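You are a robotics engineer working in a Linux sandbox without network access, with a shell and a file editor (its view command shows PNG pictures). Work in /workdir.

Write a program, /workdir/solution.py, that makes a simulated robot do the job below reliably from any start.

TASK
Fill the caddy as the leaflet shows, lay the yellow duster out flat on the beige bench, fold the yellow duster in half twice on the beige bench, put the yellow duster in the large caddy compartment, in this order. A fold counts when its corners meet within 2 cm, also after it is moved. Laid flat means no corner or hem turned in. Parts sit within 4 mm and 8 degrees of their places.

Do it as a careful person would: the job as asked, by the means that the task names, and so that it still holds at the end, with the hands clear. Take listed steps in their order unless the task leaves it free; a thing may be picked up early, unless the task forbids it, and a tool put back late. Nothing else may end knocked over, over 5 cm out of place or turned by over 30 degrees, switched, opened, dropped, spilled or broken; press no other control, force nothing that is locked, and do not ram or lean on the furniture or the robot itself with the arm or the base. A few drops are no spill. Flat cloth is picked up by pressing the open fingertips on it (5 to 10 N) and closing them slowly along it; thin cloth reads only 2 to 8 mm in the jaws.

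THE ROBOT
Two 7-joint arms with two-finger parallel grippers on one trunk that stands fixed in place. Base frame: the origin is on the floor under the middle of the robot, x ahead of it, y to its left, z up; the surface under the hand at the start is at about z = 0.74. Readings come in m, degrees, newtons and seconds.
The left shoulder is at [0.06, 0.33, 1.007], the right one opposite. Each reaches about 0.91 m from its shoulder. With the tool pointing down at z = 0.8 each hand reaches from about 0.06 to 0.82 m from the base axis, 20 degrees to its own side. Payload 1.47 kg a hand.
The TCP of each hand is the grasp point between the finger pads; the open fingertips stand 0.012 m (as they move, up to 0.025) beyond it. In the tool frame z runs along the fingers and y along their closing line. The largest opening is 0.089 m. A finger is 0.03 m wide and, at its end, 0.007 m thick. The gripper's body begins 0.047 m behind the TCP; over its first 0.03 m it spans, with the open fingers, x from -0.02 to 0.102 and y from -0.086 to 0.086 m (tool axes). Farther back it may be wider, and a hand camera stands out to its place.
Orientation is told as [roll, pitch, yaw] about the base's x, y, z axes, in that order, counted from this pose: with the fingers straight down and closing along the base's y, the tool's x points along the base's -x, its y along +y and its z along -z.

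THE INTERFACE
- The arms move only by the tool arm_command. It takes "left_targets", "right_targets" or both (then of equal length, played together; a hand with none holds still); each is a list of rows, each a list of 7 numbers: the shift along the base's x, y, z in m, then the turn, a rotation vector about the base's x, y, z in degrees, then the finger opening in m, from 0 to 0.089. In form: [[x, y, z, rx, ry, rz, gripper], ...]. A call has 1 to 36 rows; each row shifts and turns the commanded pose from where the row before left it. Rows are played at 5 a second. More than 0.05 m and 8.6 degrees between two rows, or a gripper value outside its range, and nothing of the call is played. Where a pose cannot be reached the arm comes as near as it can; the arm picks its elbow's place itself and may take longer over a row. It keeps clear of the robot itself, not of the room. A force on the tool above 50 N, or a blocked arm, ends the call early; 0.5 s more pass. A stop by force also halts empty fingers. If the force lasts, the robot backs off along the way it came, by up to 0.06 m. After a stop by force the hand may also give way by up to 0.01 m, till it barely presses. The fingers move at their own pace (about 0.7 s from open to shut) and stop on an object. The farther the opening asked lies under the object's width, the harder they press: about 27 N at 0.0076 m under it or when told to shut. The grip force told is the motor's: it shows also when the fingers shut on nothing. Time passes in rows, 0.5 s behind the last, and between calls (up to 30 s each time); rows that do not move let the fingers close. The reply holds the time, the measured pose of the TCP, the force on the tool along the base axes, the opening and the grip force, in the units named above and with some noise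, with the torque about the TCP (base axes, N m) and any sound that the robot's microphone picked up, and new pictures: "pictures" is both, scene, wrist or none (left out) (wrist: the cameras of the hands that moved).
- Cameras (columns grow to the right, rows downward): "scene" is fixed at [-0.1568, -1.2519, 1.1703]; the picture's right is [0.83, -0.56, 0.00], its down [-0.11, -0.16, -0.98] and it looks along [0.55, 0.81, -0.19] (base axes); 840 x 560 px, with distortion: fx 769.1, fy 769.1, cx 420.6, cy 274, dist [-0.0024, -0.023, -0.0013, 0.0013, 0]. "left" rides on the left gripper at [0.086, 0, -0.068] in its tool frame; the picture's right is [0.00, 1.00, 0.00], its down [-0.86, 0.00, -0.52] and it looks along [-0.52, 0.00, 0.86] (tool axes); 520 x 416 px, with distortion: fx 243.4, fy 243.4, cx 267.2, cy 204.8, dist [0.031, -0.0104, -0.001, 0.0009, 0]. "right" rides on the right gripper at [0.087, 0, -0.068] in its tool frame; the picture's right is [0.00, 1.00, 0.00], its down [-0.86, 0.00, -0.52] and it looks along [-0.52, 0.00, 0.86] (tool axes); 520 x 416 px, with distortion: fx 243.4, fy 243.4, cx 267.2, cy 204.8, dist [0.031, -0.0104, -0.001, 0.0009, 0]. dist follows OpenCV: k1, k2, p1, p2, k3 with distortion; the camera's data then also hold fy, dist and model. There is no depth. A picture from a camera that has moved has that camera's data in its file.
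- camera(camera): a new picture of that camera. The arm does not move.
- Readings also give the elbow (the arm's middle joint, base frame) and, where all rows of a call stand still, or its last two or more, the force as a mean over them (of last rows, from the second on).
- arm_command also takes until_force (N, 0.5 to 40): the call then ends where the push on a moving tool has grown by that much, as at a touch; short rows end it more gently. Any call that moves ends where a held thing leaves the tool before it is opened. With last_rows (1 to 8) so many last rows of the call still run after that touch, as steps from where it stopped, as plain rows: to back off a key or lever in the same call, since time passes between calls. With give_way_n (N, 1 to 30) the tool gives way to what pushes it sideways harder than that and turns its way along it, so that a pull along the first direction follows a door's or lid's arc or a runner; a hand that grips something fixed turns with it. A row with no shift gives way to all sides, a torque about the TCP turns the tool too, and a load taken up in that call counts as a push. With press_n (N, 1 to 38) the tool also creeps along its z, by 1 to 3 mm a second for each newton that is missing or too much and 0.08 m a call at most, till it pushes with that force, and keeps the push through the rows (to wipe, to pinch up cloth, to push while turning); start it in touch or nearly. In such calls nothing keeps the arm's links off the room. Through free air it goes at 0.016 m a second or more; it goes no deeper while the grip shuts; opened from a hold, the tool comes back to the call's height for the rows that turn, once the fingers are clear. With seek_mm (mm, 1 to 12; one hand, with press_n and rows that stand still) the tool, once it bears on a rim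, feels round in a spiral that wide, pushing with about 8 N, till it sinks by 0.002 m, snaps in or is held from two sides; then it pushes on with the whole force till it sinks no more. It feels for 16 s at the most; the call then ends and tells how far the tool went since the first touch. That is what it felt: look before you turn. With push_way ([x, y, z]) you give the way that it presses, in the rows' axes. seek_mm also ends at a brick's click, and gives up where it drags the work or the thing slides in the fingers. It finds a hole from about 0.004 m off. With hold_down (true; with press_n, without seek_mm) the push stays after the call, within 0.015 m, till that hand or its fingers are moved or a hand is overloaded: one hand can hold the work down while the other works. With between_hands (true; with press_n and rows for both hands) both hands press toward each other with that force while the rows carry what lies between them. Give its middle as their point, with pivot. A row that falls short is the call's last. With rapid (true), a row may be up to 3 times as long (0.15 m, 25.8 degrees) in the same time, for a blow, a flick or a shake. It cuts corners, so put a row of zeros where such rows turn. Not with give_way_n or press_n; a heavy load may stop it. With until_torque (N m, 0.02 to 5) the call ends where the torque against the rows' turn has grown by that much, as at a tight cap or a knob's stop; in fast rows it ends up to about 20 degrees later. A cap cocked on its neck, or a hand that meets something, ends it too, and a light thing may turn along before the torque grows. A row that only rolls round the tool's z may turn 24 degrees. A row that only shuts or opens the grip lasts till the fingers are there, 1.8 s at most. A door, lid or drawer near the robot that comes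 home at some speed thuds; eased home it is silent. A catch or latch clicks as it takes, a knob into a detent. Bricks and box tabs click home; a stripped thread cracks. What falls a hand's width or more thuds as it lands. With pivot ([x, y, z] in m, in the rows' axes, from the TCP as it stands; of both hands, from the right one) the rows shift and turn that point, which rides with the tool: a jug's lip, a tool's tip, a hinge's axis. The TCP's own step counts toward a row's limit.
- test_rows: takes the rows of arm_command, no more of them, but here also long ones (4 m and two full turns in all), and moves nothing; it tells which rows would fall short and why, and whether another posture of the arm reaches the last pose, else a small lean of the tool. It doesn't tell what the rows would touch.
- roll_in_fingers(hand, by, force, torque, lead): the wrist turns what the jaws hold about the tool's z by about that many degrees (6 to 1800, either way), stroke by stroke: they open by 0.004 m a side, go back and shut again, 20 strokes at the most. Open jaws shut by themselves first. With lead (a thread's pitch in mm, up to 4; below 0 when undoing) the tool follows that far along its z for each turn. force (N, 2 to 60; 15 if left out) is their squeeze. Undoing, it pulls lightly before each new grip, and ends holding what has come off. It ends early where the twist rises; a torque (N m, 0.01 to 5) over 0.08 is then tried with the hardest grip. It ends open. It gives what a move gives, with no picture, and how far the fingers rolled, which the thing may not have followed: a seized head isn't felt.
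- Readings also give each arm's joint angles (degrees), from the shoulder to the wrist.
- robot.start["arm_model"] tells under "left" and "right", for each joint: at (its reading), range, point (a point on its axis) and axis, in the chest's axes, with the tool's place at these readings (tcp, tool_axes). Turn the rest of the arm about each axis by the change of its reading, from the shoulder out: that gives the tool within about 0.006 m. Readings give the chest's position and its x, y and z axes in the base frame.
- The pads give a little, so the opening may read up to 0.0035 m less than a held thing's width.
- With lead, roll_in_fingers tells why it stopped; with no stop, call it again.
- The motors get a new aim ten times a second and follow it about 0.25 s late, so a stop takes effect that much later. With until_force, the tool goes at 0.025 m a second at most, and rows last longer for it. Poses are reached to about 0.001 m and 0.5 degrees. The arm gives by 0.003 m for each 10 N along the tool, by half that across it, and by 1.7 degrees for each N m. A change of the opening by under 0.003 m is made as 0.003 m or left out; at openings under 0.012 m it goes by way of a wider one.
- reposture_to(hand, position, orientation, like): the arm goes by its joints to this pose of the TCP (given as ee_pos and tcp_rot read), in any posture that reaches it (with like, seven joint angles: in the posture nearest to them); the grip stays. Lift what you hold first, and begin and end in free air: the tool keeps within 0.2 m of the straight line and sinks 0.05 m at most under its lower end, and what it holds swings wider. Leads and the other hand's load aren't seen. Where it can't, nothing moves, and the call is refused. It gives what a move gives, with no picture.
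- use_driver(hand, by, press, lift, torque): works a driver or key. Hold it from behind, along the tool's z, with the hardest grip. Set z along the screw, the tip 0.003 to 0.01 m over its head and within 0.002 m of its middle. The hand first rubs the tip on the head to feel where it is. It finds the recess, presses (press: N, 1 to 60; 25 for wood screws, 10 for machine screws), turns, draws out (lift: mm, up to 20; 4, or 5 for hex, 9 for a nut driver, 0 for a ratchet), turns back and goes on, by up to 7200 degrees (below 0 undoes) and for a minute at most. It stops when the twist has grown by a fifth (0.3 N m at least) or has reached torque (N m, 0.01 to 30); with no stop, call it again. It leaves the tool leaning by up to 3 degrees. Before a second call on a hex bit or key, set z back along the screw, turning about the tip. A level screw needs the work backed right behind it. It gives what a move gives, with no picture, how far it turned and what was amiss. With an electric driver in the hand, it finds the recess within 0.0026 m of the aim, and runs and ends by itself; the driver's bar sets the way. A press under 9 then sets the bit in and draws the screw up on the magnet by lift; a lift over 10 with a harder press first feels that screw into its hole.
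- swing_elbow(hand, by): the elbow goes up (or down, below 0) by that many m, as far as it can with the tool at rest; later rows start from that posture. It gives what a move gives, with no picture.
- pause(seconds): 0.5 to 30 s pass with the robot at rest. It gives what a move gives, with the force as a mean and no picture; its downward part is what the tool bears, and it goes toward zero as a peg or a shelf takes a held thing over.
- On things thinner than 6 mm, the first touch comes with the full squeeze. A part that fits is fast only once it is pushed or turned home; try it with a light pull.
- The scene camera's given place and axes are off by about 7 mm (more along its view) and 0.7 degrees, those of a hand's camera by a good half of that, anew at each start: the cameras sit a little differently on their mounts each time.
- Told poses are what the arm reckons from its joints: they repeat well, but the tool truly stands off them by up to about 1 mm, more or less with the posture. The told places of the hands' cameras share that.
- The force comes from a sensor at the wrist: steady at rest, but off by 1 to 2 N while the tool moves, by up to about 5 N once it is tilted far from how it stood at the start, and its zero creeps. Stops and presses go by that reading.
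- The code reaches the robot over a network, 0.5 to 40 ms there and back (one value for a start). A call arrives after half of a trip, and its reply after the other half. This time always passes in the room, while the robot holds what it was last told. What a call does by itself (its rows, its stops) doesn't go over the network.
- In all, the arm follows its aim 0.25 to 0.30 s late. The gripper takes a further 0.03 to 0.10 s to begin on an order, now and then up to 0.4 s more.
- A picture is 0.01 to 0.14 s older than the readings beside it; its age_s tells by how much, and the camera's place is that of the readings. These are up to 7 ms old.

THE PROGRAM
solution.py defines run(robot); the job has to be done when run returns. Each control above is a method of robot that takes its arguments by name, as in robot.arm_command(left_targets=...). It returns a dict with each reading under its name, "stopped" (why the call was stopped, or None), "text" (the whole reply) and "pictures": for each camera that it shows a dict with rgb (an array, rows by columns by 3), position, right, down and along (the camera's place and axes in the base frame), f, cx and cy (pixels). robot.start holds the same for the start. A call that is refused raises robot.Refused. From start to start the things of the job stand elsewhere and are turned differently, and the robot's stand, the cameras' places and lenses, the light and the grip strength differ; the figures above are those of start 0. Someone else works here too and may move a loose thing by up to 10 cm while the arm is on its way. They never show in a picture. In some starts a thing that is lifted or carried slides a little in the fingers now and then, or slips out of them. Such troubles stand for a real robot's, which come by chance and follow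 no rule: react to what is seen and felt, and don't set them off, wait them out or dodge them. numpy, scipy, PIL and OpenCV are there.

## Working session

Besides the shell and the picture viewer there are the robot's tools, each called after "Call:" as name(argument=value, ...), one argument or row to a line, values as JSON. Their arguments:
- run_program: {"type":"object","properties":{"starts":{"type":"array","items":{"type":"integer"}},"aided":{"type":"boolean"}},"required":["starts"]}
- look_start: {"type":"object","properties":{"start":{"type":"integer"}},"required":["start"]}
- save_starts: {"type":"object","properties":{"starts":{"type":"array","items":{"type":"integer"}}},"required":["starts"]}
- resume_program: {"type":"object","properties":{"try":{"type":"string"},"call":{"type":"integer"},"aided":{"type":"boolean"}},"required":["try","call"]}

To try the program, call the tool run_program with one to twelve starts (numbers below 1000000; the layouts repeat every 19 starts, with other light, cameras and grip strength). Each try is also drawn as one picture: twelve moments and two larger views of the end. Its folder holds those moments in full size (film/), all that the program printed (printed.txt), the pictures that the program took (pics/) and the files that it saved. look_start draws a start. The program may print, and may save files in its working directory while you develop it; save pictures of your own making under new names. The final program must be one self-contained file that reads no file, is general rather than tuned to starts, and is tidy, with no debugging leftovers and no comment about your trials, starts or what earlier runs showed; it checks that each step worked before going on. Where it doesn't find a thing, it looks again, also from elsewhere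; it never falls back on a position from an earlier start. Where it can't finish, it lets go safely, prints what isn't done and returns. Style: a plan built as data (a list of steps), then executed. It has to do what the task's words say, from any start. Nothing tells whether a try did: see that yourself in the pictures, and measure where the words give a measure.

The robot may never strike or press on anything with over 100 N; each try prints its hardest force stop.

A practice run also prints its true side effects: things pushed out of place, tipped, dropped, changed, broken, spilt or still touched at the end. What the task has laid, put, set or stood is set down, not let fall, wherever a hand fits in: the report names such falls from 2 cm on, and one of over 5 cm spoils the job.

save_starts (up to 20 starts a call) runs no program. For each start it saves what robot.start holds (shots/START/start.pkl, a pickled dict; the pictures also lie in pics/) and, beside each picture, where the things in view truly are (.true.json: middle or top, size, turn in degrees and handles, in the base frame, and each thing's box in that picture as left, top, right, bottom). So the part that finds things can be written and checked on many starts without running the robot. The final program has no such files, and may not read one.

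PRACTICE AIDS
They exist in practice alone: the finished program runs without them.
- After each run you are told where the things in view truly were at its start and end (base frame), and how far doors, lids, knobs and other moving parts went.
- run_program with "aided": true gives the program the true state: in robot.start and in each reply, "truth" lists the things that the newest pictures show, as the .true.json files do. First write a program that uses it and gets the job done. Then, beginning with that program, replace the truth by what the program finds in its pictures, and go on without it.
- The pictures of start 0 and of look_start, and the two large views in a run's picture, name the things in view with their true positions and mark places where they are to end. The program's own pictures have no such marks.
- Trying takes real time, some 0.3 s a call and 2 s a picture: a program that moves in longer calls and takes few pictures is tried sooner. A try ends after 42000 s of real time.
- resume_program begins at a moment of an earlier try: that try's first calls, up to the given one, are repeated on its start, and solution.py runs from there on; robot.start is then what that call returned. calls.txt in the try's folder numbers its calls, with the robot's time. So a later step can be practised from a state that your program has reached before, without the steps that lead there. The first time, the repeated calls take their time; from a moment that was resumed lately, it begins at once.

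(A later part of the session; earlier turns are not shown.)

```bash
cd /workdir && cat src/60_caddy.py
```

```text
# ---------------------------------------------------------------- filling the caddy

SLOT_SEARCH = ((0, 0, 0), (0.8, 0, 0), (-0.8, 0, 0), (0, 0.7, 0), (0, -0.7, 0), (1.6, 0, 0), (-1.6, 0, 0))
MEETING = Aim(vec(0.42, 0.06, 1.0), tool(-90, -45))


class Packer:
    """Moves the kit's parts with the left hand."""

    def __init__(self, hands, scene):
        self.hands = hands
        self.scene = scene
        self.shunned, self.drags = None, 0

    def fit(self, part):
        """Brings the part to its place in the caddy and checks it there."""
        scene, corrections = self.scene, 0
        for _ in range(24):
            try:
                if part in scene.fallen:
                    self.rescue(part)
                elif part not in scene.where:
                    scene.hunt(part)
                elif not self.within(part, 0.015, 25):
                    self.move(part)
                elif self.sits_right(part, corrections):
                    return
                else:
                    corrections += 1
                    (self.correct if part in LOOSE and corrections % 4 else self.move)(part)
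            except Lost as lost:
                print(f"Looking again: {lost}.")
                scene.forget(part)
        raise Trouble(f"the {part.name} is not in its place")

    def review(self):
        """Checks that the loose parts are still in their places, and puts right what is not."""
        self.hands.rise(LEFT)
        self.hands.grip([LEFT], OPEN)
        views = self.views_of(CLEANER)
        for part in [part for part in LOOSE if not (self.measure(part, views) and self.within(part, 0.003, 7))]:
            self.fit(part)

    def within(self, part, distance, angle):
        miss = self.scene.home(part).sees(self.scene.where[part])
        return norm(miss.centre) < distance and abs(wrap(miss.yaw, 180 if part in DIVIDERS else 360)) < angle

    def views_of(self, part):
        """Pictures of a part's place in the caddy from three sides, by which the caddy is found anew."""
        target = at(self.scene.home(part).centre, BENCH + 0.06)
        out = self.hands.arm[LEFT].outward(target)
        views = self.scene.close_ups(target, (60 - out, 180, 300 - out))
        self.scene.find_caddy(views)
        return views

    def measure(self, part, views):
        """Measures how the part stands at about its last known place; tells whether it does."""
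        scene = self.scene
        if not scene.follow(part, views, 8):
            return False
        pose = scene.where[part]
        if part.shape.round:
            yaw, strength = label_yaw(part.shape, scene.uncovered(views, pose.centre, part), pose)
            log('label',round(strength,2))  #DEV
            pose.yaw = yaw if strength > 0.2 else pose.yaw
        log('SITS',part.name,scene.home(part).sees(pose),'true',terr(part,tpose('caddy').then(part.home)))  #DEV
        return True

    def sits_right(self, part, corrections):
        if not self.measure(part, self.views_of(part)):
            raise Lost(f"the {part.name} does not stand where it was put")
        ease = 1.5 if part in DIVIDERS else min(1 + 0.25 * corrections, 1.5)
        return self.within(part, 0.0022 * ease, 4.5 * ease)

    def choose(self, part):
        scene = self.scene
        return choose_grip(self.hands, part, scene.where[part], part.turned_to(scene.home(part)), scene.obstacles(part))

    def move(self, part):
        """Takes a standing part and puts it in its place. One that cannot be taken so is treated as fallen."""
        hands, scene = self.hands, self.scene
        views = scene.read_label(part) if part.shape.round else []
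        choice = self.choose(part)
        if choice is None:
            pose = scene.where.pop(part)
            scene.fallen[part] = Lie(pose.world(part.shape.middle), pose.axes, part.shape.middle)
            return
        grip, goal, lift = choice
        log('PLAN',part.name,scene.where[part],goal,lift,grip.point,yaw_and_lean(grip.axes))  #DEV
        self.take(part, grip, lift, views)
        tin(hands,part,grip,'lifted')  #DEV
        hands.travel(LEFT, *grip.on(goal, lift))
        self.check_hold(part, grip)
        self.put(part, grip, scene.caddy.sees(goal), lift)

    def take(self, part, grip, lift, views):
        hands, scene = self.hands, self.scene
        planned = scene.where[part]
        hands.come_down_to(LEFT, *grip.on(planned, 0.12))
        for up in (0.12, 0.05):
            hands.go(LEFT, Aim(*grip.on(scene.where[part], up)), Aim())
            view = hands.look(LEFT)
            if not scene.follow(part, [view]) or norm(scene.where[part].centre - planned.centre) > 0.008:
                raise Lost(f"the {part.name} is not where it was")
        if views:
            scene.follow(part, [view, *views])
        pose = scene.where[part]
        hands.grip([LEFT], grip.jaws.approach, 4)
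        if part in DIVIDERS and room_for(grip, pose, scene.caddy.world(CADDY.body)) < 0.003:
            self.lower(grip, pose, [(0.023, 0.002)], 3.0)
            for opening in (0.024, 0.034, grip.jaws.approach):
                hands.grip([LEFT], opening)
        self.close_on(part, grip, pose)
        self.lift_off(part, grip, pose, lift)

    def close_on(self, part, grip, pose):
        if self.lower(grip, pose, [(0.0, 0.004)], 3.0) > 0.004:
            raise Lost(f"the fingers do not get down round the {part.name}")
        self.hands.grip([LEFT], grip.jaws.shut, 4)
        tin(self.hands,part,grip,'gripped')  #DEV

    def lift_off(self, part, grip, pose, lift):
        """Lifts the part, unless it is so heavy that it must be taking something else along."""
        hands, start = self.hands, self.hands.aim[LEFT].place
        self.scene.forget(part)
        unloaded = min(hands.force(LEFT)[2], 0.0)
        hands.shift(LEFT, UP * 0.03, step=0.01)
        log('LOAD',part.name,round(unloaded-hands.force(LEFT)[2],1),hands.force(LEFT)[2])  #DEV
        if unloaded - hands.force(LEFT)[2] > (5.0 if part.shape.round else 2.0):
            hands.go(LEFT, Aim(start), step=0.005)
            hands.grip([LEFT], grip.jaws.approach)
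            raise Lost(f"the {part.name} is stuck")
        hands.go(LEFT, Aim(*grip.on(pose, lift)))
        self.check_hold(part, grip)

    def check_hold(self, part, grip, hand=LEFT):
        if self.hands.holds(hand) and self.hands.width(hand) > grip.jaws.width + 0.008:
            self.hands.let_go(hand)
        if not self.hands.holds(hand):
            log('LOST',part.name,self.hands.place(hand),self.hands.width(hand),self.hands.squeeze(hand))  #DEV
            raise Lost(f"the {part.name} is not in the hand")

    def lower(self, grip, pose, stages, force):
        """Lowers the tool through the stages (height, step a row) until it touches; tells its height over the pose."""
        place, axes = grip.on(pose)
        heights = [self.hands.aim[LEFT].place[2] - place[2]]
        self.hands.go(LEFT, Aim(place + UP * heights[0], axes))
        for height, step in stages:
            heights += list(np.linspace(heights[-1], height, max(math.ceil((heights[-1] - height) / step), 0) + 1)[1:])
        self.hands.go(LEFT, *[Aim(place + UP * height) for height in heights], until_force=force)
        return self.hands.place(LEFT)[2] - place[2]

    def slot_in(self, part, grip, inside):
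        """Feels for the slot: first lengthwise past the caddy's rim, then sideways between the ribs."""
        hands, goal = self.hands, self.scene.caddy.then(inside)
        ribs = 0.043 if part is LONG else 0.021
        if part is not LONG:
            off_wall = self.scene.caddy.then(replace(inside, y=inside.y + 0.002))
            self.lower(grip, off_wall, [(0.04, 0.003), (0.034, 0.005)], 2.0)
        for across, along, yaw in SLOT_SEARCH:
            aim = goal.then(Pose(across / 1000, along / 1000, yaw))
            height = self.lower(grip, aim, [(ribs + 0.007, 0.002), (ribs - 0.004, 0.0008)], 2.0)
            if not hands.reading["stopped"]:
                height = self.lower(grip, aim, [(0.01, 0.003), (-0.005, 0.0015)], 4.0)
            log('DOWN',part.name,across,along,yaw,round(height,4),hands.reading['left_torque'])  #DEV
            self.check_hold(part, grip)
            if height < ribs - 0.004:
                return True
            hands.shift(LEFT, UP * (0.007 if part is LONG else 0.004))
        return False

    def sight_caddy(self, part, grip, inside, lift):
        """Finds the caddy anew from above the part's place, with the part in the hand."""
        hands = self.hands
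        hands.go(LEFT, Aim(*grip.on(self.scene.caddy.then(inside), lift)), Aim())
        held = grip.holding(part.shape.body, hands.place(LEFT), hands.axes(LEFT))
        return self.scene.find_caddy([hands.look(LEFT).without([held])])

    def sink(self, part, grip, inside):
        """Lowers the part into its place; tells whether it got down there."""
        goal = self.scene.caddy.then(inside)
        self.hands.go(LEFT, Aim(*grip.on(goal, 0.09)), Aim(*grip.on(goal, 0.068)))
        self.check_hold(part, grip)
        if part in DIVIDERS:
            return self.slot_in(part, grip, inside)
        return self.lower(grip, goal, [(0.016, 0.005), (-0.005, 0.0015)], 2.0) < 0.035

    def put(self, part, grip, inside, lift):
        seen = any(self.sight_caddy(part, grip, inside, height) for height in (min(lift, 0.1), 0.15))
        if seen and self.sink(part, grip, inside):
            self.release(part, grip, self.scene.caddy.then(inside))
        else:
            tin(self.hands,part,grip,'blocked')  #DEV
            self.lift_off(part, grip, self.scene.caddy.then(inside), 0.12)
            self.set_aside(part, grip)

    def release(self, part, grip, goal):
        hands = self.hands
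        tin(hands,part,grip,'down')  #DEV
        self.check_hold(part, grip)
        hands.grip([LEFT], grip.jaws.width + (0.005 if part is PAD else 0.01))
        hands.shift(LEFT, UP * 0.04, step=0.02)
        hands.go(LEFT, Aim(*grip.on(goal, 0.12), OPEN))
        self.scene.where[part] = goal

    def correct(self, part):
        """Shifts a loose part that stands nearly right, without lifting it out."""
        choice = self.choose(part)
        if choice is None:
            return
        (grip, goal, _), start = choice, self.scene.where[part]
        self.hands.come_down_to(LEFT, *grip.on(start, 0.06))
        self.hands.grip([LEFT], grip.jaws.approach, 4)
        self.close_on(part, grip, start)
        self.hands.go(LEFT, Aim(*grip.on(start, 0.005)), Aim(*grip.on(goal, 0.005)), step=0.003, spin=4.0)
        self.lower(grip, goal, [(-0.005, 0.001)], 2.0)
        self.release(part, grip, goal)

    def rescue(self, part):
        """Brings a fallen part a move nearer to standing on a free spot."""
        lie, plans = self.scene.fallen[part], Rescue(self.hands, self.scene, part, self.shunned)
        move, self.shunned = plans.first_move(lie), None
        if move is None:
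            self.drags += 1
            if self.drags > 6:
                raise Trouble(f"the {part.name} lies where it cannot be taken")
            return self.drag(part, lie, *plans.drag(lie))
        grip, goal, lift = move
        log('RESCUE',part.name,grip.jaws,grip.point,yaw_and_lean(grip.on(lie)[1]),goal and (goal.middle,yaw_and_lean(grip.on(goal)[1])),lift)  #DEV
        if not self.reach_for(grip, lie, 0.006 * (grip.jaws is EDGES)):
            self.shunned = grip.jaws
            raise Lost(f"the fingers do not get down round the {part.name}")
        if self.hands.reading["stopped"]:
            growth = tip_length(grip.jaws.width) - tip_length(grip.jaws.approach)
            self.hands.shift(LEFT, (0.001 - growth) * self.hands.axes(LEFT)[:, 2])
        self.hands.grip([LEFT], grip.jaws.shut, 4)
        tin(self.hands,part,grip,'gripped')  #DEV
        stance, upright = stance_of(part.shape, lie, 25)
        if stance == 0 and part in DIVIDERS:
            lie = replace(lie, middle=lie.middle + UP * 0.002, axes=upright)
            self.hands.go(LEFT, Aim(*grip.on(lie)), step=0.003, spin=3.0)
        self.lift_off(part, grip, lie, lift or 0.09)
        tin(self.hands,part,grip,'lifted')  #DEV
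        if goal is None:
            return self.set_aside(part, self.hand_over(part, grip))
        self.hands.travel(LEFT, *grip.on(goal, lift))
        self.set_down(part, grip, goal)

    def reach_for(self, grip, lie, beyond):
        """Goes to the grip along the tool's axis, and so much beyond, or to a touch; tells whether it got near."""
        hands, (place, axes) = self.hands, grip.on(lie)
        hands.rise(LEFT)
        hands.grip([LEFT], grip.jaws.approach, 4)
        hands.come_down_to(LEFT, place - 0.05 * axes[:, 2], axes)
        ways = np.concatenate([np.arange(-0.046, -0.015, 0.004), np.linspace(-0.015, beyond, 20)])
        hands.go(LEFT, *[Aim(place + way * axes[:, 2]) for way in ways], until_force=2.5)
        short = (place - hands.place(LEFT)) @ axes[:, 2]
        log('REACH',round(short,4),hands.reading['stopped'])  #DEV
        if short > 0.009:
            hands.go(LEFT, Aim(place - 0.05 * axes[:, 2]), step=0.01)
        return short <= 0.009

    def drag(self, part, lie, touch, shift):
        """Draws a part along with the shut fingertips."""
        hands = self.hands
        log('DRAG',part.name,shift,yaw_and_lean(touch.on(lie)[1]))  #DEV
        if self.reach_for(touch, lie, 0.022):
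            hands.shift(LEFT, shift, step=0.004, press_n=3.0, push_way=[0, 0, -1])
            hands.shift(LEFT, UP * 0.04, step=0.01)
        hands.rise(LEFT)
        hands.grip([LEFT], OPEN)
        self.scene.study(part, lie.middle + shift)

    def hand_over(self, part, grip):
        """The right hand holds a divider by its free end while the left changes from its edges to its faces."""
        hands, shape = self.hands, part.shape
        toward, _, deeper = MEETING.axes.T
        length = free_length(shape, grip)
        middle = MEETING.place + (tip_length(EDGES.width) - 0.003) * deeper
        end, flat = middle - (length - 0.018 + tip_length(FACES.width)) * toward, tool(90, -45)
        upright, flat = flat, turn(toward * -90) @ flat
        hands.come_down_to(LEFT, MEETING.place, MEETING.axes)
        self.check_hold(part, grip)
        try:
            hands.grip([RIGHT], 0.04)
            hands.come_down_to(RIGHT, end - 0.06 * toward, flat)
            hands.go(RIGHT, Aim(end), step=0.004, until_force=3.0)
            tin(hands,part,grip,'meeting'); peek(hands,'meet'); hands.look(RIGHT)  #DEV
            hands.grip([RIGHT], 0.0, 4)
            self.check_hold(part, grip, RIGHT)
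            hands.grip([LEFT], EDGES.approach + 0.006)
            hands.shift(LEFT, -0.06 * deeper, step=0.015)
            hands.move({RIGHT: [Aim(end, upright)], LEFT: [Aim(opening=0.03)]})
            hands.go(LEFT, Aim(middle - (tip_length(FACES.width) - 0.004) * deeper), step=0.004, until_force=3.0)
            hands.grip([LEFT], 0.0, 4)
            peek(hands,'met'); hands.look(RIGHT)  #DEV
            if hands.holds(LEFT):
                hands.grip([RIGHT], 0.03)
            hands.shift(RIGHT, -0.07 * toward, step=0.015)
        finally:
            hands.let_go(RIGHT)
            hands.park(RIGHT)
        height = shape.middle[2] - 0.004 + tip_length(FACES.width)
        grip = Grip(vec(0.0, shape.body[:, 1].max() - length, height), tool(90), FACES)
        self.check_hold(part, grip)
        tin(hands,part,grip,'handed')  #DEV
        return grip

    def set_aside(self, part, grip):
        """Stands the part in the hand on a free spot, to be taken anew from there."""
        goal = Rescue(self.hands, self.scene, part).stand_for(grip)
        log('ASIDE',part.name,goal.middle,yaw_and_lean(grip.on(goal)[1]))  #DEV
        self.hands.come_down_to(LEFT, *grip.on(goal, 0.09))
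        self.set_down(part, grip, goal)

    def set_down(self, part, grip, goal):
        """Sets the part down on a free spot. A divider first settles on its edge between the loosened fingers."""
        hands = self.hands
        self.check_hold(part, grip)
        self.lower(grip, goal, [(0.03, 0.005), (-0.015, 0.0015)], 2.0)
        tin(hands,part,grip,'down')  #DEV
        self.check_hold(part, grip)
        for opening in (0.007, 0.0, 0.007) if part in DIVIDERS else ():
            hands.grip([LEFT], opening)
        hands.grip([LEFT], grip.jaws.approach, 4)
        hands.shift(LEFT, -0.05 * hands.axes(LEFT)[:, 2], step=0.01)
        hands.rise(LEFT)
        hands.grip([LEFT], OPEN)
        self.scene.study(part, goal.middle)
```

```bash
cd /workdir && cat src/40_grips.py
```

```text
# ---------------------------------------------------------------- choosing a grip

@dataclass(frozen=True)
class Jaws:
    """The width that is gripped, the opening to come to it with, and the opening that holds it."""
    width: float
    approach: float
    shut: float


@dataclass(eq=False)
class Part:
    """One part of the kit: its place in the caddy's frame, and its grips from above as (offset, depth)."""
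    name: str
    shape: Shape
    home: Pose
    jaws: Jaws
    grips: tuple

    def turned_to(self, pose):
        """The poses that are as good as the given one."""
        return [pose, pose.then(Pose(0, 0, 180))] if self.shape.colour is BRIGHT else [pose]


FACES, EDGES, NECK = Jaws(0.003, 0.014, 0.0), Jaws(0.044, 0.056, 0.0), Jaws(0.028, 0.05, 0.0)
LONG = Part("long divider", LONG_DIVIDER, Pose(0, -0.046, 90), FACES,
            ((0.0, 0.026), (0.012, 0.026), (0.025, 0.02), (0.04, 0.02), (0.06, 0.026)))
FAR = Part("far short divider", SHORT_DIVIDER, Pose(0.034, -0.101, 0), FACES,
           ((0.0, 0.026), (0.012, 0.026), (0.024, 0.026)))
NEAR = replace(FAR, name="near short divider", home=Pose(-0.034, -0.101, 0))
PAD = Part("sponge", SPONGE, Pose(-0.0678, -0.1003, 0, 0.003), Jaws(0.03, 0.046, 0.014),
           ((0.0, 0.024), (0.012, 0.024), (0.024, 0.024), (0.0, 0.011)))
CLEANER = Part("cream cleaner", CREAM, Pose(0, -0.1003, 0, 0.003), NECK, ((0.0, 0.028),))
SPRAYER = Part("glass spray", SPRAY, Pose(0.0678, -0.1003, 0, 0.003), NECK, ((0.0, 0.035),))
DIVIDERS, LOOSE = (LONG, FAR, NEAR), (PAD, CLEANER, SPRAYER)


@dataclass
class Grip:
    """The tool's pose in the frame of the part that it holds."""
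    point: np.ndarray
    axes: np.ndarray
    jaws: Jaws
    cost: float = 0.0

    def on(self, pose, lift=0.0):
        return pose.world(self.point) + UP * lift, pose.axes @ self.axes

    def holding(self, points, place, axes):
        """Where the part's points are with the tool at that pose."""
        return (points - self.point) @ self.axes @ axes.T + place


def grips_of(part):
    """All ways to take a standing part from above."""
    yaws = range(0, 360, 15) if part.shape.round else (90, 270)
    for yaw, pitch, (offset, depth) in product(yaws, (0, 10, -10, 20, -20, 30, -30), part.grips):
        axes = tool(yaw, pitch)
        for y in {offset, -offset}:
            point = vec(0.0, y, part.shape.top - depth + 0.006) - (tip_length(part.jaws.width) - 0.006) * axes[:, 2]
            yield Grip(point, axes, part.jaws, abs(pitch) / 10 + offset / 0.02 + 5 * (depth < 0.015))


def room_for(grip, pose, obstacles):
    """The least gap between the obstacles and the gripper on its way down to the grip, less a margin for tall ones."""
    near = obstacles[np.linalg.norm((obstacles - pose.world(grip.point))[:, :2], axis=1) < 0.19]
    margins = 0.004 * (near[:, 2] > SPONGE.top + 0.004)
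    return min((gripper_gaps(*grip.on(pose, up), grip.jaws.approach, near) - margins).min(initial=1.0)
               for up in (0.0, 0.03, 0.06))


def carrying_lift(hands, part, grip, start, goal, obstacles):
    """The least lift at which part and gripper pass well clear of all obstacles; or None."""
    tree = cKDTree(obstacles)

    def clear(joints):
        points, _, axes = hands.arm[LEFT].forward(joints)
        return (tree.query(grip.holding(part.shape.body, points[7], axes))[0].min() > 0.025
                and gripper_gaps(points[7], axes, grip.jaws.width, obstacles).min() > 0.015)

    for lift in (0.09, 0.12, 0.15, 0.175):
        ends = [hands.posture(LEFT, *grip.on(pose, lift), grip.jaws.approach) for pose in (start, goal)]
        if all(joints is not None for joints in ends):
            route = hands.route(LEFT, *ends, grip.jaws.width)
            if all(map(clear, np.concatenate([np.linspace(*leg, 12) for leg in zip(route, route[1:])]))):
                return lift
    return None


def choose_grip(hands, part, start, goals, obstacles):
    """The best grip that takes the part from its start to one of the goals, that goal and the lift; or None."""
    options, tall = [], obstacles[obstacles[:, 2] > CADDY_RIM + 0.005]
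    for grip in grips_of(part):
        room = room_for(grip, start, tall if part in DIVIDERS else obstacles)
        for goal in goals if room > 0.001 else []:
            least, cost = min(room, room_for(grip, goal, tall)), grip.cost
            for place, axes in (grip.on(start), grip.on(goal)):
                wrist = abs((yaw_and_lean(axes)[0] - hands.arm[LEFT].outward(place)) % 360 - 180)
                cost += wrist / 180 + max(wrist - 140, 0) / 10
            if least > 0.001:
                options.append((cost + max(0.008 - least, 0) / 0.002, grip, goal))
    for _, grip, goal in sorted(options, key=lambda option: option[0]):
        if all(hands.posture(LEFT, *grip.on(pose), grip.jaws.approach) is not None for pose in (goal, start)):
            lift = carrying_lift(hands, part, grip, start, goal, obstacles)
            if lift:
                return grip, goal, lift
    return None
```

```bash
cd /workdir && cat src/00_head.py src/10_hands.py
```

```text
"""Fill a cleaning caddy, then spread, fold and stow a duster, with two arms and their hand cameras."""
import copy
import math
from dataclasses import dataclass, replace
from functools import partial
from itertools import permutations, product
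from typing import Callable

import cv2
import numpy as np
from scipy import ndimage
from scipy.optimize import least_squares
from scipy.spatial import cKDTree
from scipy.spatial.transform import Rotation

LEFT, RIGHT = HANDS = ("left", "right")
SHOULDER = {LEFT: np.array([0.06, 0.33, 1.007]), RIGHT: np.array([0.06, -0.33, 1.007])}
TOOL_DOWN = np.diag([-1.0, 1.0, -1.0])
CAMERA_IN_TOOL = np.array([0.086, 0.0, -0.068])
CAMERA_TILT = 31.0
OPEN = 0.089
AHEAD, ACROSS, UP = np.eye(3)

BENCH = 0.74
CADDY_HALF = np.array([0.103, 0.153])
CADDY_FLOOR = BENCH + 0.003
CADDY_RIM = BENCH + 0.05
CLEAR = BENCH + 0.21


class Trouble(Exception):
    """A step could not be done."""


class Lost(Trouble):
    """A part is not where it was thought to be, in the hand or on the bench."""


# ---------------------------------------------------------------- geometry

def vec(*values):
    return np.array(values, float)


def at(point, z):
    return vec(point[0], point[1], z)


def heading(degrees):
    return vec(math.cos(math.radians(degrees)), math.sin(math.radians(degrees)), 0.0)


def bearing(vector):
    return math.degrees(math.atan2(vector[1], vector[0]))


def level(vector):
    """The horizontal unit vector along the given one."""
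    return at(vector, 0.0) / max(math.hypot(vector[0], vector[1]), 1e-9)


def left_of(vector):
    return vec(-vector[1], vector[0], 0.0)


def norm(vector):
    return float(np.linalg.norm(vector))


def wrap(degrees, period=360.0):
    return (degrees + period / 2) % period - period / 2


def turn(vector):
    return Rotation.from_rotvec(vector, degrees=True).as_matrix()


def tool(yaw, pitch=0.0, roll=0.0):
    """The tool's axes; the camera is on the side opposite to the yaw's heading."""
    return Rotation.from_euler("xyz", [roll, pitch, yaw], degrees=True).as_matrix() @ TOOL_DOWN


def leaning(yaw, lean):
    return turn(at(lean, 0.0)) @ tool(yaw)


def yaw_and_lean(axes):
    back = -axes[:, 2]
    lean = level(np.cross(UP, back)) * math.degrees(math.atan2(math.hypot(back[0], back[1]), back[2]))
    return bearing(-(turn(-lean) @ axes)[:, 0]), lean


def tip_length(opening):
    """How far the fingertips stand beyond the TCP."""
    return math.sqrt(0.055 ** 2 - (opening / 2 - 0.009) ** 2) - 0.030


def box(xs, ys, zs):
    return np.array([(x, y, z) for x in xs for y in ys for z in zs], float)


def rings(*profile, count=24):
    """Points on circles about the z axis, each given by its radius and its height over the bench."""
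    return np.array([heading(angle) * radius + UP * (BENCH + height)
                     for radius, height in profile for angle in np.arange(count) * 360 / count])


def gripper_blocks(opening):
    """Blocks in the tool's frame that hold the pads, fingers, knuckles and links, the body, wrist and camera."""
    pad, finger, knuckle = opening / 2 + vec(0.007, 0.012, 0.032)
    link, tip = opening * 0.4 + 0.051, tip_length(opening)
    return np.array([[(-0.016, 0.016), (-pad, pad), (-0.02, tip)],
                     [(-0.016, 0.016), (-finger, finger), (-0.02, tip - 0.009)],
                     [(-0.016, 0.016), (-knuckle, knuckle), (-0.035, -0.01)],
                     [(-0.016, 0.016), (-link, link), (-0.1, -0.03)],
                     [(-0.03, 0.03), (-0.054, 0.054), (-0.1, -0.045)],
                     [(-0.053, 0.04), (-0.05, 0.05), (-0.2, -0.085)],
                     [(0.03, 0.108), (-0.013, 0.013), (-0.125, -0.058)]])


def finger_parts(opening):
    """The corners, in the tool's frame, of what the hand's camera sees of both fingers."""
    parts = []
    for (xs, (_, outer), zs), inner in zip(gripper_blocks(opening), vec(0.5, 0.5, 0.5, 0.25) * opening):
        parts += [box(xs, (side * inner, side * outer), zs) for side in (-1, 1)]
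    return parts


def gripper_corners(place, axes, opening):
    return np.concatenate([box(*block) for block in gripper_blocks(opening)]) @ axes.T + place


def gripper_gaps(place, axes, opening, points, first_block=0):
    """Each point's distance from the gripper."""
    blocks, local = gripper_blocks(opening)[first_block:], ((points - place) @ axes)[:, None]
    beyond = np.maximum(blocks[:, :, 0] - local, local - blocks[:, :, 1])
    return (np.linalg.norm(np.maximum(beyond, 0), axis=2) + np.minimum(beyond.max(2), 0)).min(1)


@dataclass
class Pose:
    """A place and a turn on the bench, or so much above it."""
    x: float
    y: float
    yaw: float
    lift: float = 0.0

    @property
    def centre(self):
        return vec(self.x, self.y, self.lift)

    @property
    def axes(self):
        return turn(UP * self.yaw)

    def world(self, points):
        return np.asarray(points, float) @ self.axes.T + self.centre

    def local(self, points):
        return (np.asarray(points, float) - self.centre) @ self.axes

    def then(self, inner):
        """The pose on the bench of something given in this one's frame."""
        return Pose(*self.world(inner.centre)[:2], self.yaw + inner.yaw, self.lift + inner.lift)

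    def sees(self, other):
        """The other pose in this one's frame."""
        x, y, lift = self.local(other.centre)
        return Pose(x, y, wrap(other.yaw - self.yaw), lift)


@dataclass
class Lie:
    """Any place and turn of a thing: where its own point `own` is, and its axes."""
    middle: np.ndarray
    axes: np.ndarray
    own: np.ndarray

    @property
    def centre(self):
        return at(self.middle, 0.0)

    def world(self, points):
        return (points - self.own) @ self.axes.T + self.middle


# ---------------------------------------------------------------- moving

class Arm:
    """The joints of one arm, to choose postures with the elbow upright and to foresee reach."""

    def __init__(self, hand, model, chest):
        self.hand = hand
        self.side = 1 if hand == LEFT else -1
        self.rest = np.array(model["at"], float)
        self.points = np.array([*model["point"], model["tcp"]], float) + chest
        self.spins = np.array(model["axis"], float)
        self.axes = np.array(model["tool_axes"], float).T

    def outward(self, place):
        return bearing(place - SHOULDER[self.hand])

    def forward(self, joints):
        """The joints' places and the TCP, the joints' axes, and the tool's axes."""
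        points, spins, axes = self.points.copy(), self.spins.copy(), np.eye(3)
        for k, own in enumerate(turn(self.spins * (joints - self.rest)[:, None])):
            spins[k] = axes @ self.spins[k]
            axes = axes @ own
            points[k + 1] = points[k] + axes @ (self.points[k + 1] - self.points[k])
        return points, spins, axes @ self.axes

    def solve(self, place, axes):
        """Joint angles for the pose, well within the joints' ends, or None."""
        out = self.outward(place - 0.25 * axes[:, 2])
        wrist = (yaw_and_lean(axes)[0] - out) % 360 - 180
        joints, free = vec(-self.side * out, 10, 0, 105, 0, 65, self.side * wrist), [0, 1, 3, 4, 5, 6]
        for _ in range(25):
            points, spins, now = self.forward(joints)
            error = np.concatenate([place - points[7], 0.3 * Rotation.from_matrix(axes @ now.T).as_rotvec()])
            if norm(error) < 1e-4:
                fine = joints[3] > 42 and joints[3] < 170 and joints[5] > 12 and abs(joints[6]) < 165
                return joints if fine and abs(joints[4]) < 90 else None
            slopes = np.hstack([np.cross(spins, points[7] - points[:7]), 0.3 * spins])[free].T
            change = np.degrees(np.linalg.solve(slopes.T @ slopes + 2e-5 * np.eye(6), slopes.T @ error))
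            joints[free] += change * min(1.0, 25 / np.abs(change).max())
        return None

    def leftmost(self, joints):
        """How far the housings of the elbow and the wrist stand out along y."""
        points, spins, _ = self.forward(joints)
        return max(points[k, 1] + length * spins[k, 1] + radius * math.sqrt(max(1 - spins[k, 1] ** 2, 0))
                   for k, length, radius in ((3, 0.13, 0.045), (5, 0.088, 0.035)))


@dataclass
class Aim:
    """A waypoint of one hand; what is left out stays as it is."""
    place: np.ndarray = None
    axes: np.ndarray = None
    opening: float = None


class Hands:
    """Both arms: their latest readings, their moves and their cameras."""

    def __init__(self, robot):
        self.robot = robot
        self.reading = robot.start
        self.arm = {hand: Arm(hand, robot.start["arm_model"][hand], robot.start["chest position"]) for hand in HANDS}
        self.aim = {hand: Aim(self.place(hand), self.axes(hand), OPEN) for hand in HANDS}
        self.mount = {hand: np.zeros(6) for hand in HANDS}
        self.wall = SHOULDER[LEFT][1] + 0.2

    def place(self, hand):
        return np.array(self.reading[hand + "_ee_pos"], float)

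    def axes(self, hand):
        roll, pitch, yaw = self.reading[hand + "_tcp_rot"]
        return tool(yaw, pitch, roll)

    def force(self, hand):
        return np.array(self.reading.get(hand + "_mean force", self.reading[hand + "_wrist_force"]), float)

    def width(self, hand):
        return self.reading[hand + "_grip_width"]

    def squeeze(self, hand):
        return self.reading[hand + "_grip_force"]

    def joints(self, hand):
        return np.array(self.reading[hand + "_joint angles"], float)

    def plan(self, paths, step, spin):
        """Rows along the waypoints. The wrist turns the way that keeps the camera from facing its shoulder."""
        rows, state = {hand: [] for hand in paths}, {}
        for hand in paths:
            yaw, lean = yaw_and_lean(self.aim[hand].axes)
            wound = self.arm[hand].outward(self.place(hand)) + 180 + self.arm[hand].side * self.joints(hand)[6]
            state[hand] = (self.aim[hand].place, wound + wrap(yaw - wound), lean, self.aim[hand].opening)
        for aims in zip(*paths.values()):
            before, count = dict(state), 1
            for hand, aim in zip(paths, aims):
                place, yaw, lean, opening = state[hand]
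                place = place if aim.place is None else aim.place
                if aim.axes is not None:
                    (yaw, lean), out = yaw_and_lean(aim.axes), self.arm[hand].outward(place)
                    yaw = out + (yaw - out) % 360
                state[hand] = (place, yaw, lean, opening if aim.opening is None else aim.opening)
                angle = math.hypot(yaw - before[hand][1], norm(lean - before[hand][2]))
                count = max(count, math.ceil(max(norm(place - before[hand][0]) / step, angle / spin) - 1e-6))
            for hand in paths:
                (start, yaw0, lean0, _), (place, yaw, lean, opening) = before[hand], state[hand]
                stages = [leaning(yaw0 + (yaw - yaw0) * k, lean0 + (lean - lean0) * k)
                          for k in np.linspace(0, 1, count + 1)]
                for last, following in zip(stages, stages[1:]):
                    twist = Rotation.from_matrix(following @ last.T).as_rotvec(degrees=True)
                    rows[hand].append([float(value) for value in (*(place - start) / count, *twist, opening)])
        return rows

    def note_aim(self, hand, place, axes, opening):
        """Keeps track of the commanded pose, from which rows count; the readings take out its drift."""
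        shift, twist = self.place(hand) - place, Rotation.from_matrix(self.axes(hand) @ axes.T).as_rotvec(degrees=True)
        trust = 1.0 if norm(shift) > 0.002 or norm(twist) > 1.0 else 0.3
        self.aim[hand] = Aim(place + trust * shift, turn(trust * twist) @ axes, opening)

    def play(self, rows, **options):
        """Plays the rows; tells whether all of them were played."""
        for first in range(0, len(next(iter(rows.values()))), 36):
            parts = {hand: its_rows[first:first + 36] for hand, its_rows in rows.items()}
            self.reading = self.robot.arm_command(**{hand + "_targets": parts[hand] for hand in parts}, **options)
            for hand, part in parts.items():
                passed = [(self.aim[hand].place, self.aim[hand].axes)]
                for row in np.repeat(part, 10, 0) / 10:
                    passed.append((passed[-1][0] + row[:3], turn(row[3:6]) @ passed[-1][1]))
                if self.reading["stopped"]:
                    passed.sort(key=lambda pose: -norm(pose[0] - self.place(hand)))
                self.note_aim(hand, *passed[-1], part[-1][6])
            if self.reading["stopped"] or "out of reach" in self.reading["text"]:
                return False
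        return True

    def move(self, paths, step=0.04, spin=8.0, **options):
        return self.play(self.plan(paths, step, spin), **options)

    def go(self, hand, *aims, **options):
        return self.move({hand: aims}, **options)

    def shift(self, hand, offset, **options):
        return self.go(hand, Aim(self.aim[hand].place + offset), **options)

    def wait(self, hands, rows=2):
        return self.move({hand: [Aim()] * rows for hand in hands})

    def grip(self, hands, opening, rows=3):
        return self.move({hand: [Aim(opening=opening)] * rows for hand in hands})

    def wall_gap(self, hand, joints, opening):
        points, _, axes = self.arm[hand].forward(joints)
        return self.wall - max(self.arm[hand].leftmost(joints), gripper_corners(points[7], axes, opening)[:, 1].max())

    def posture(self, hand, place, axes, opening=OPEN):
        """Joint angles for the pose that keep the arm off the side wall, or None."""
        joints = self.arm[hand].solve(place, axes)
        return joints if joints is not None and self.wall_gap(hand, joints, opening) > 0 else None

    def route(self, hand, start, goal, opening):
        """The postures to pass between two; near the side wall the arm first swings away from it."""
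        for swing in range(0, 50, 5):
            legs = [joints + vec(swing, 0, 0, 0, 0, 0, 0) for joints in (start, goal)]
            if all(self.wall_gap(hand, between, opening) > 0 for between in np.linspace(*legs, 14)[1:-1]):
                break
        return [start, *legs, goal] if swing else [start, goal]

    def travel(self, hand, place, axes):
        """A long way through free air, by the joints; tells whether nothing stopped it."""
        goal = self.arm[hand].solve(place, axes)
        if goal is None:
            raise Trouble(f"the {hand} hand cannot reach {np.round(place, 2)}")
        for joints in self.route(hand, self.joints(hand), goal, self.aim[hand].opening)[1:]:
            points, _, its_axes = self.arm[hand].forward(joints)
            angles = Rotation.from_matrix(its_axes @ TOOL_DOWN).as_euler("xyz", degrees=True)
            try:
                self.reading = self.robot.reposture_to(hand=hand, position=points[7].tolist(),
                                                       orientation=angles.tolist(), like=joints.tolist())
                self.note_aim(hand, points[7], its_axes, self.aim[hand].opening)
            except self.robot.Refused:
                self.go(hand, Aim(points[7], its_axes))
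            if self.reading["stopped"]:
                return False
        return True

    def rise(self, hand, z=CLEAR):
        """Goes up to the height; where the arm is too short for that, it draws in on the way."""
        place, path = self.aim[hand].place, []
        for height in np.arange(z, place[2] + 0.004, -0.03)[::-1]:
            for _ in range(3):
                if self.arm[hand].solve(at(place, height), self.axes(hand)) is None and norm(place[:2]) > 0.6:
                    place = place + 0.01 * level(SHOULDER[hand] - place)
            path.append(Aim(at(place, height)))
        return not path or self.go(hand, *path)

    def come_down_to(self, hand, place, axes):
        """Travels at a clear height to above the pose, or as near to that as the arm reaches, and goes down to it."""
        over = at(place, max(place[2], CLEAR + 0.1 * (1 + axes[2, 2])))
        for _ in range(10):
            if self.arm[hand].solve(over, axes) is None:
                over = over + 0.01 * level(SHOULDER[hand] - place)
        self.rise(hand)
        return self.travel(hand, over, axes) and (norm(over - place) < 0.001 or self.go(hand, Aim(place, axes)))

    def holds(self, hand):
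        return self.width(hand) > 0.0015 and self.squeeze(hand) > 1.2

    def let_go(self, hand):
        """Sets down what the hand may hold, right under it, and opens it."""
        if self.holds(hand):
            self.go(hand, Aim(at(self.aim[hand].place, BENCH + 0.03)), step=0.004, until_force=3.0)
            self.grip([hand], min(self.width(hand) + 0.025, OPEN))

    def park(self, hand):
        self.rise(hand)
        self.travel(hand, SHOULDER[hand] + vec(0.33, -0.2 * (hand == RIGHT), 0.05), tool(180.0))

    def look(self, hand):
        fingers = [part @ self.axes(hand).T + self.place(hand) for part in finger_parts(self.width(hand))]
        return View(self.robot.camera(camera=hand)["pictures"][hand], self.mount[hand], fingers)

    def look_from(self, hand, place, axes):
        """A picture taken at rest with the tool at that pose."""
        self.rise(hand)
        self.travel(hand, place, axes)
        self.wait([hand], 1)
        return self.look(hand)

    def look_at(self, hand, target, yaw, slant, distance):
        """A picture of the target along about that heading and that far from straight down; None if out of reach."""
        for change, its_slant in product((0, 15, -15, 30, -30), np.radians((slant, slant - 8))):
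            sight = heading(yaw + change) * math.sin(its_slant) - UP * math.cos(its_slant)
            axes = tool(yaw + change, max(CAMERA_TILT - 8 - slant, 0))
            place = target - distance * sight - axes @ CAMERA_IN_TOOL
            place = place - sight * max(CLEAR - place[2], 0) / -sight[2]
            if self.posture(hand, place, axes) is not None:
                return self.look_from(hand, place, axes)
        return None
```

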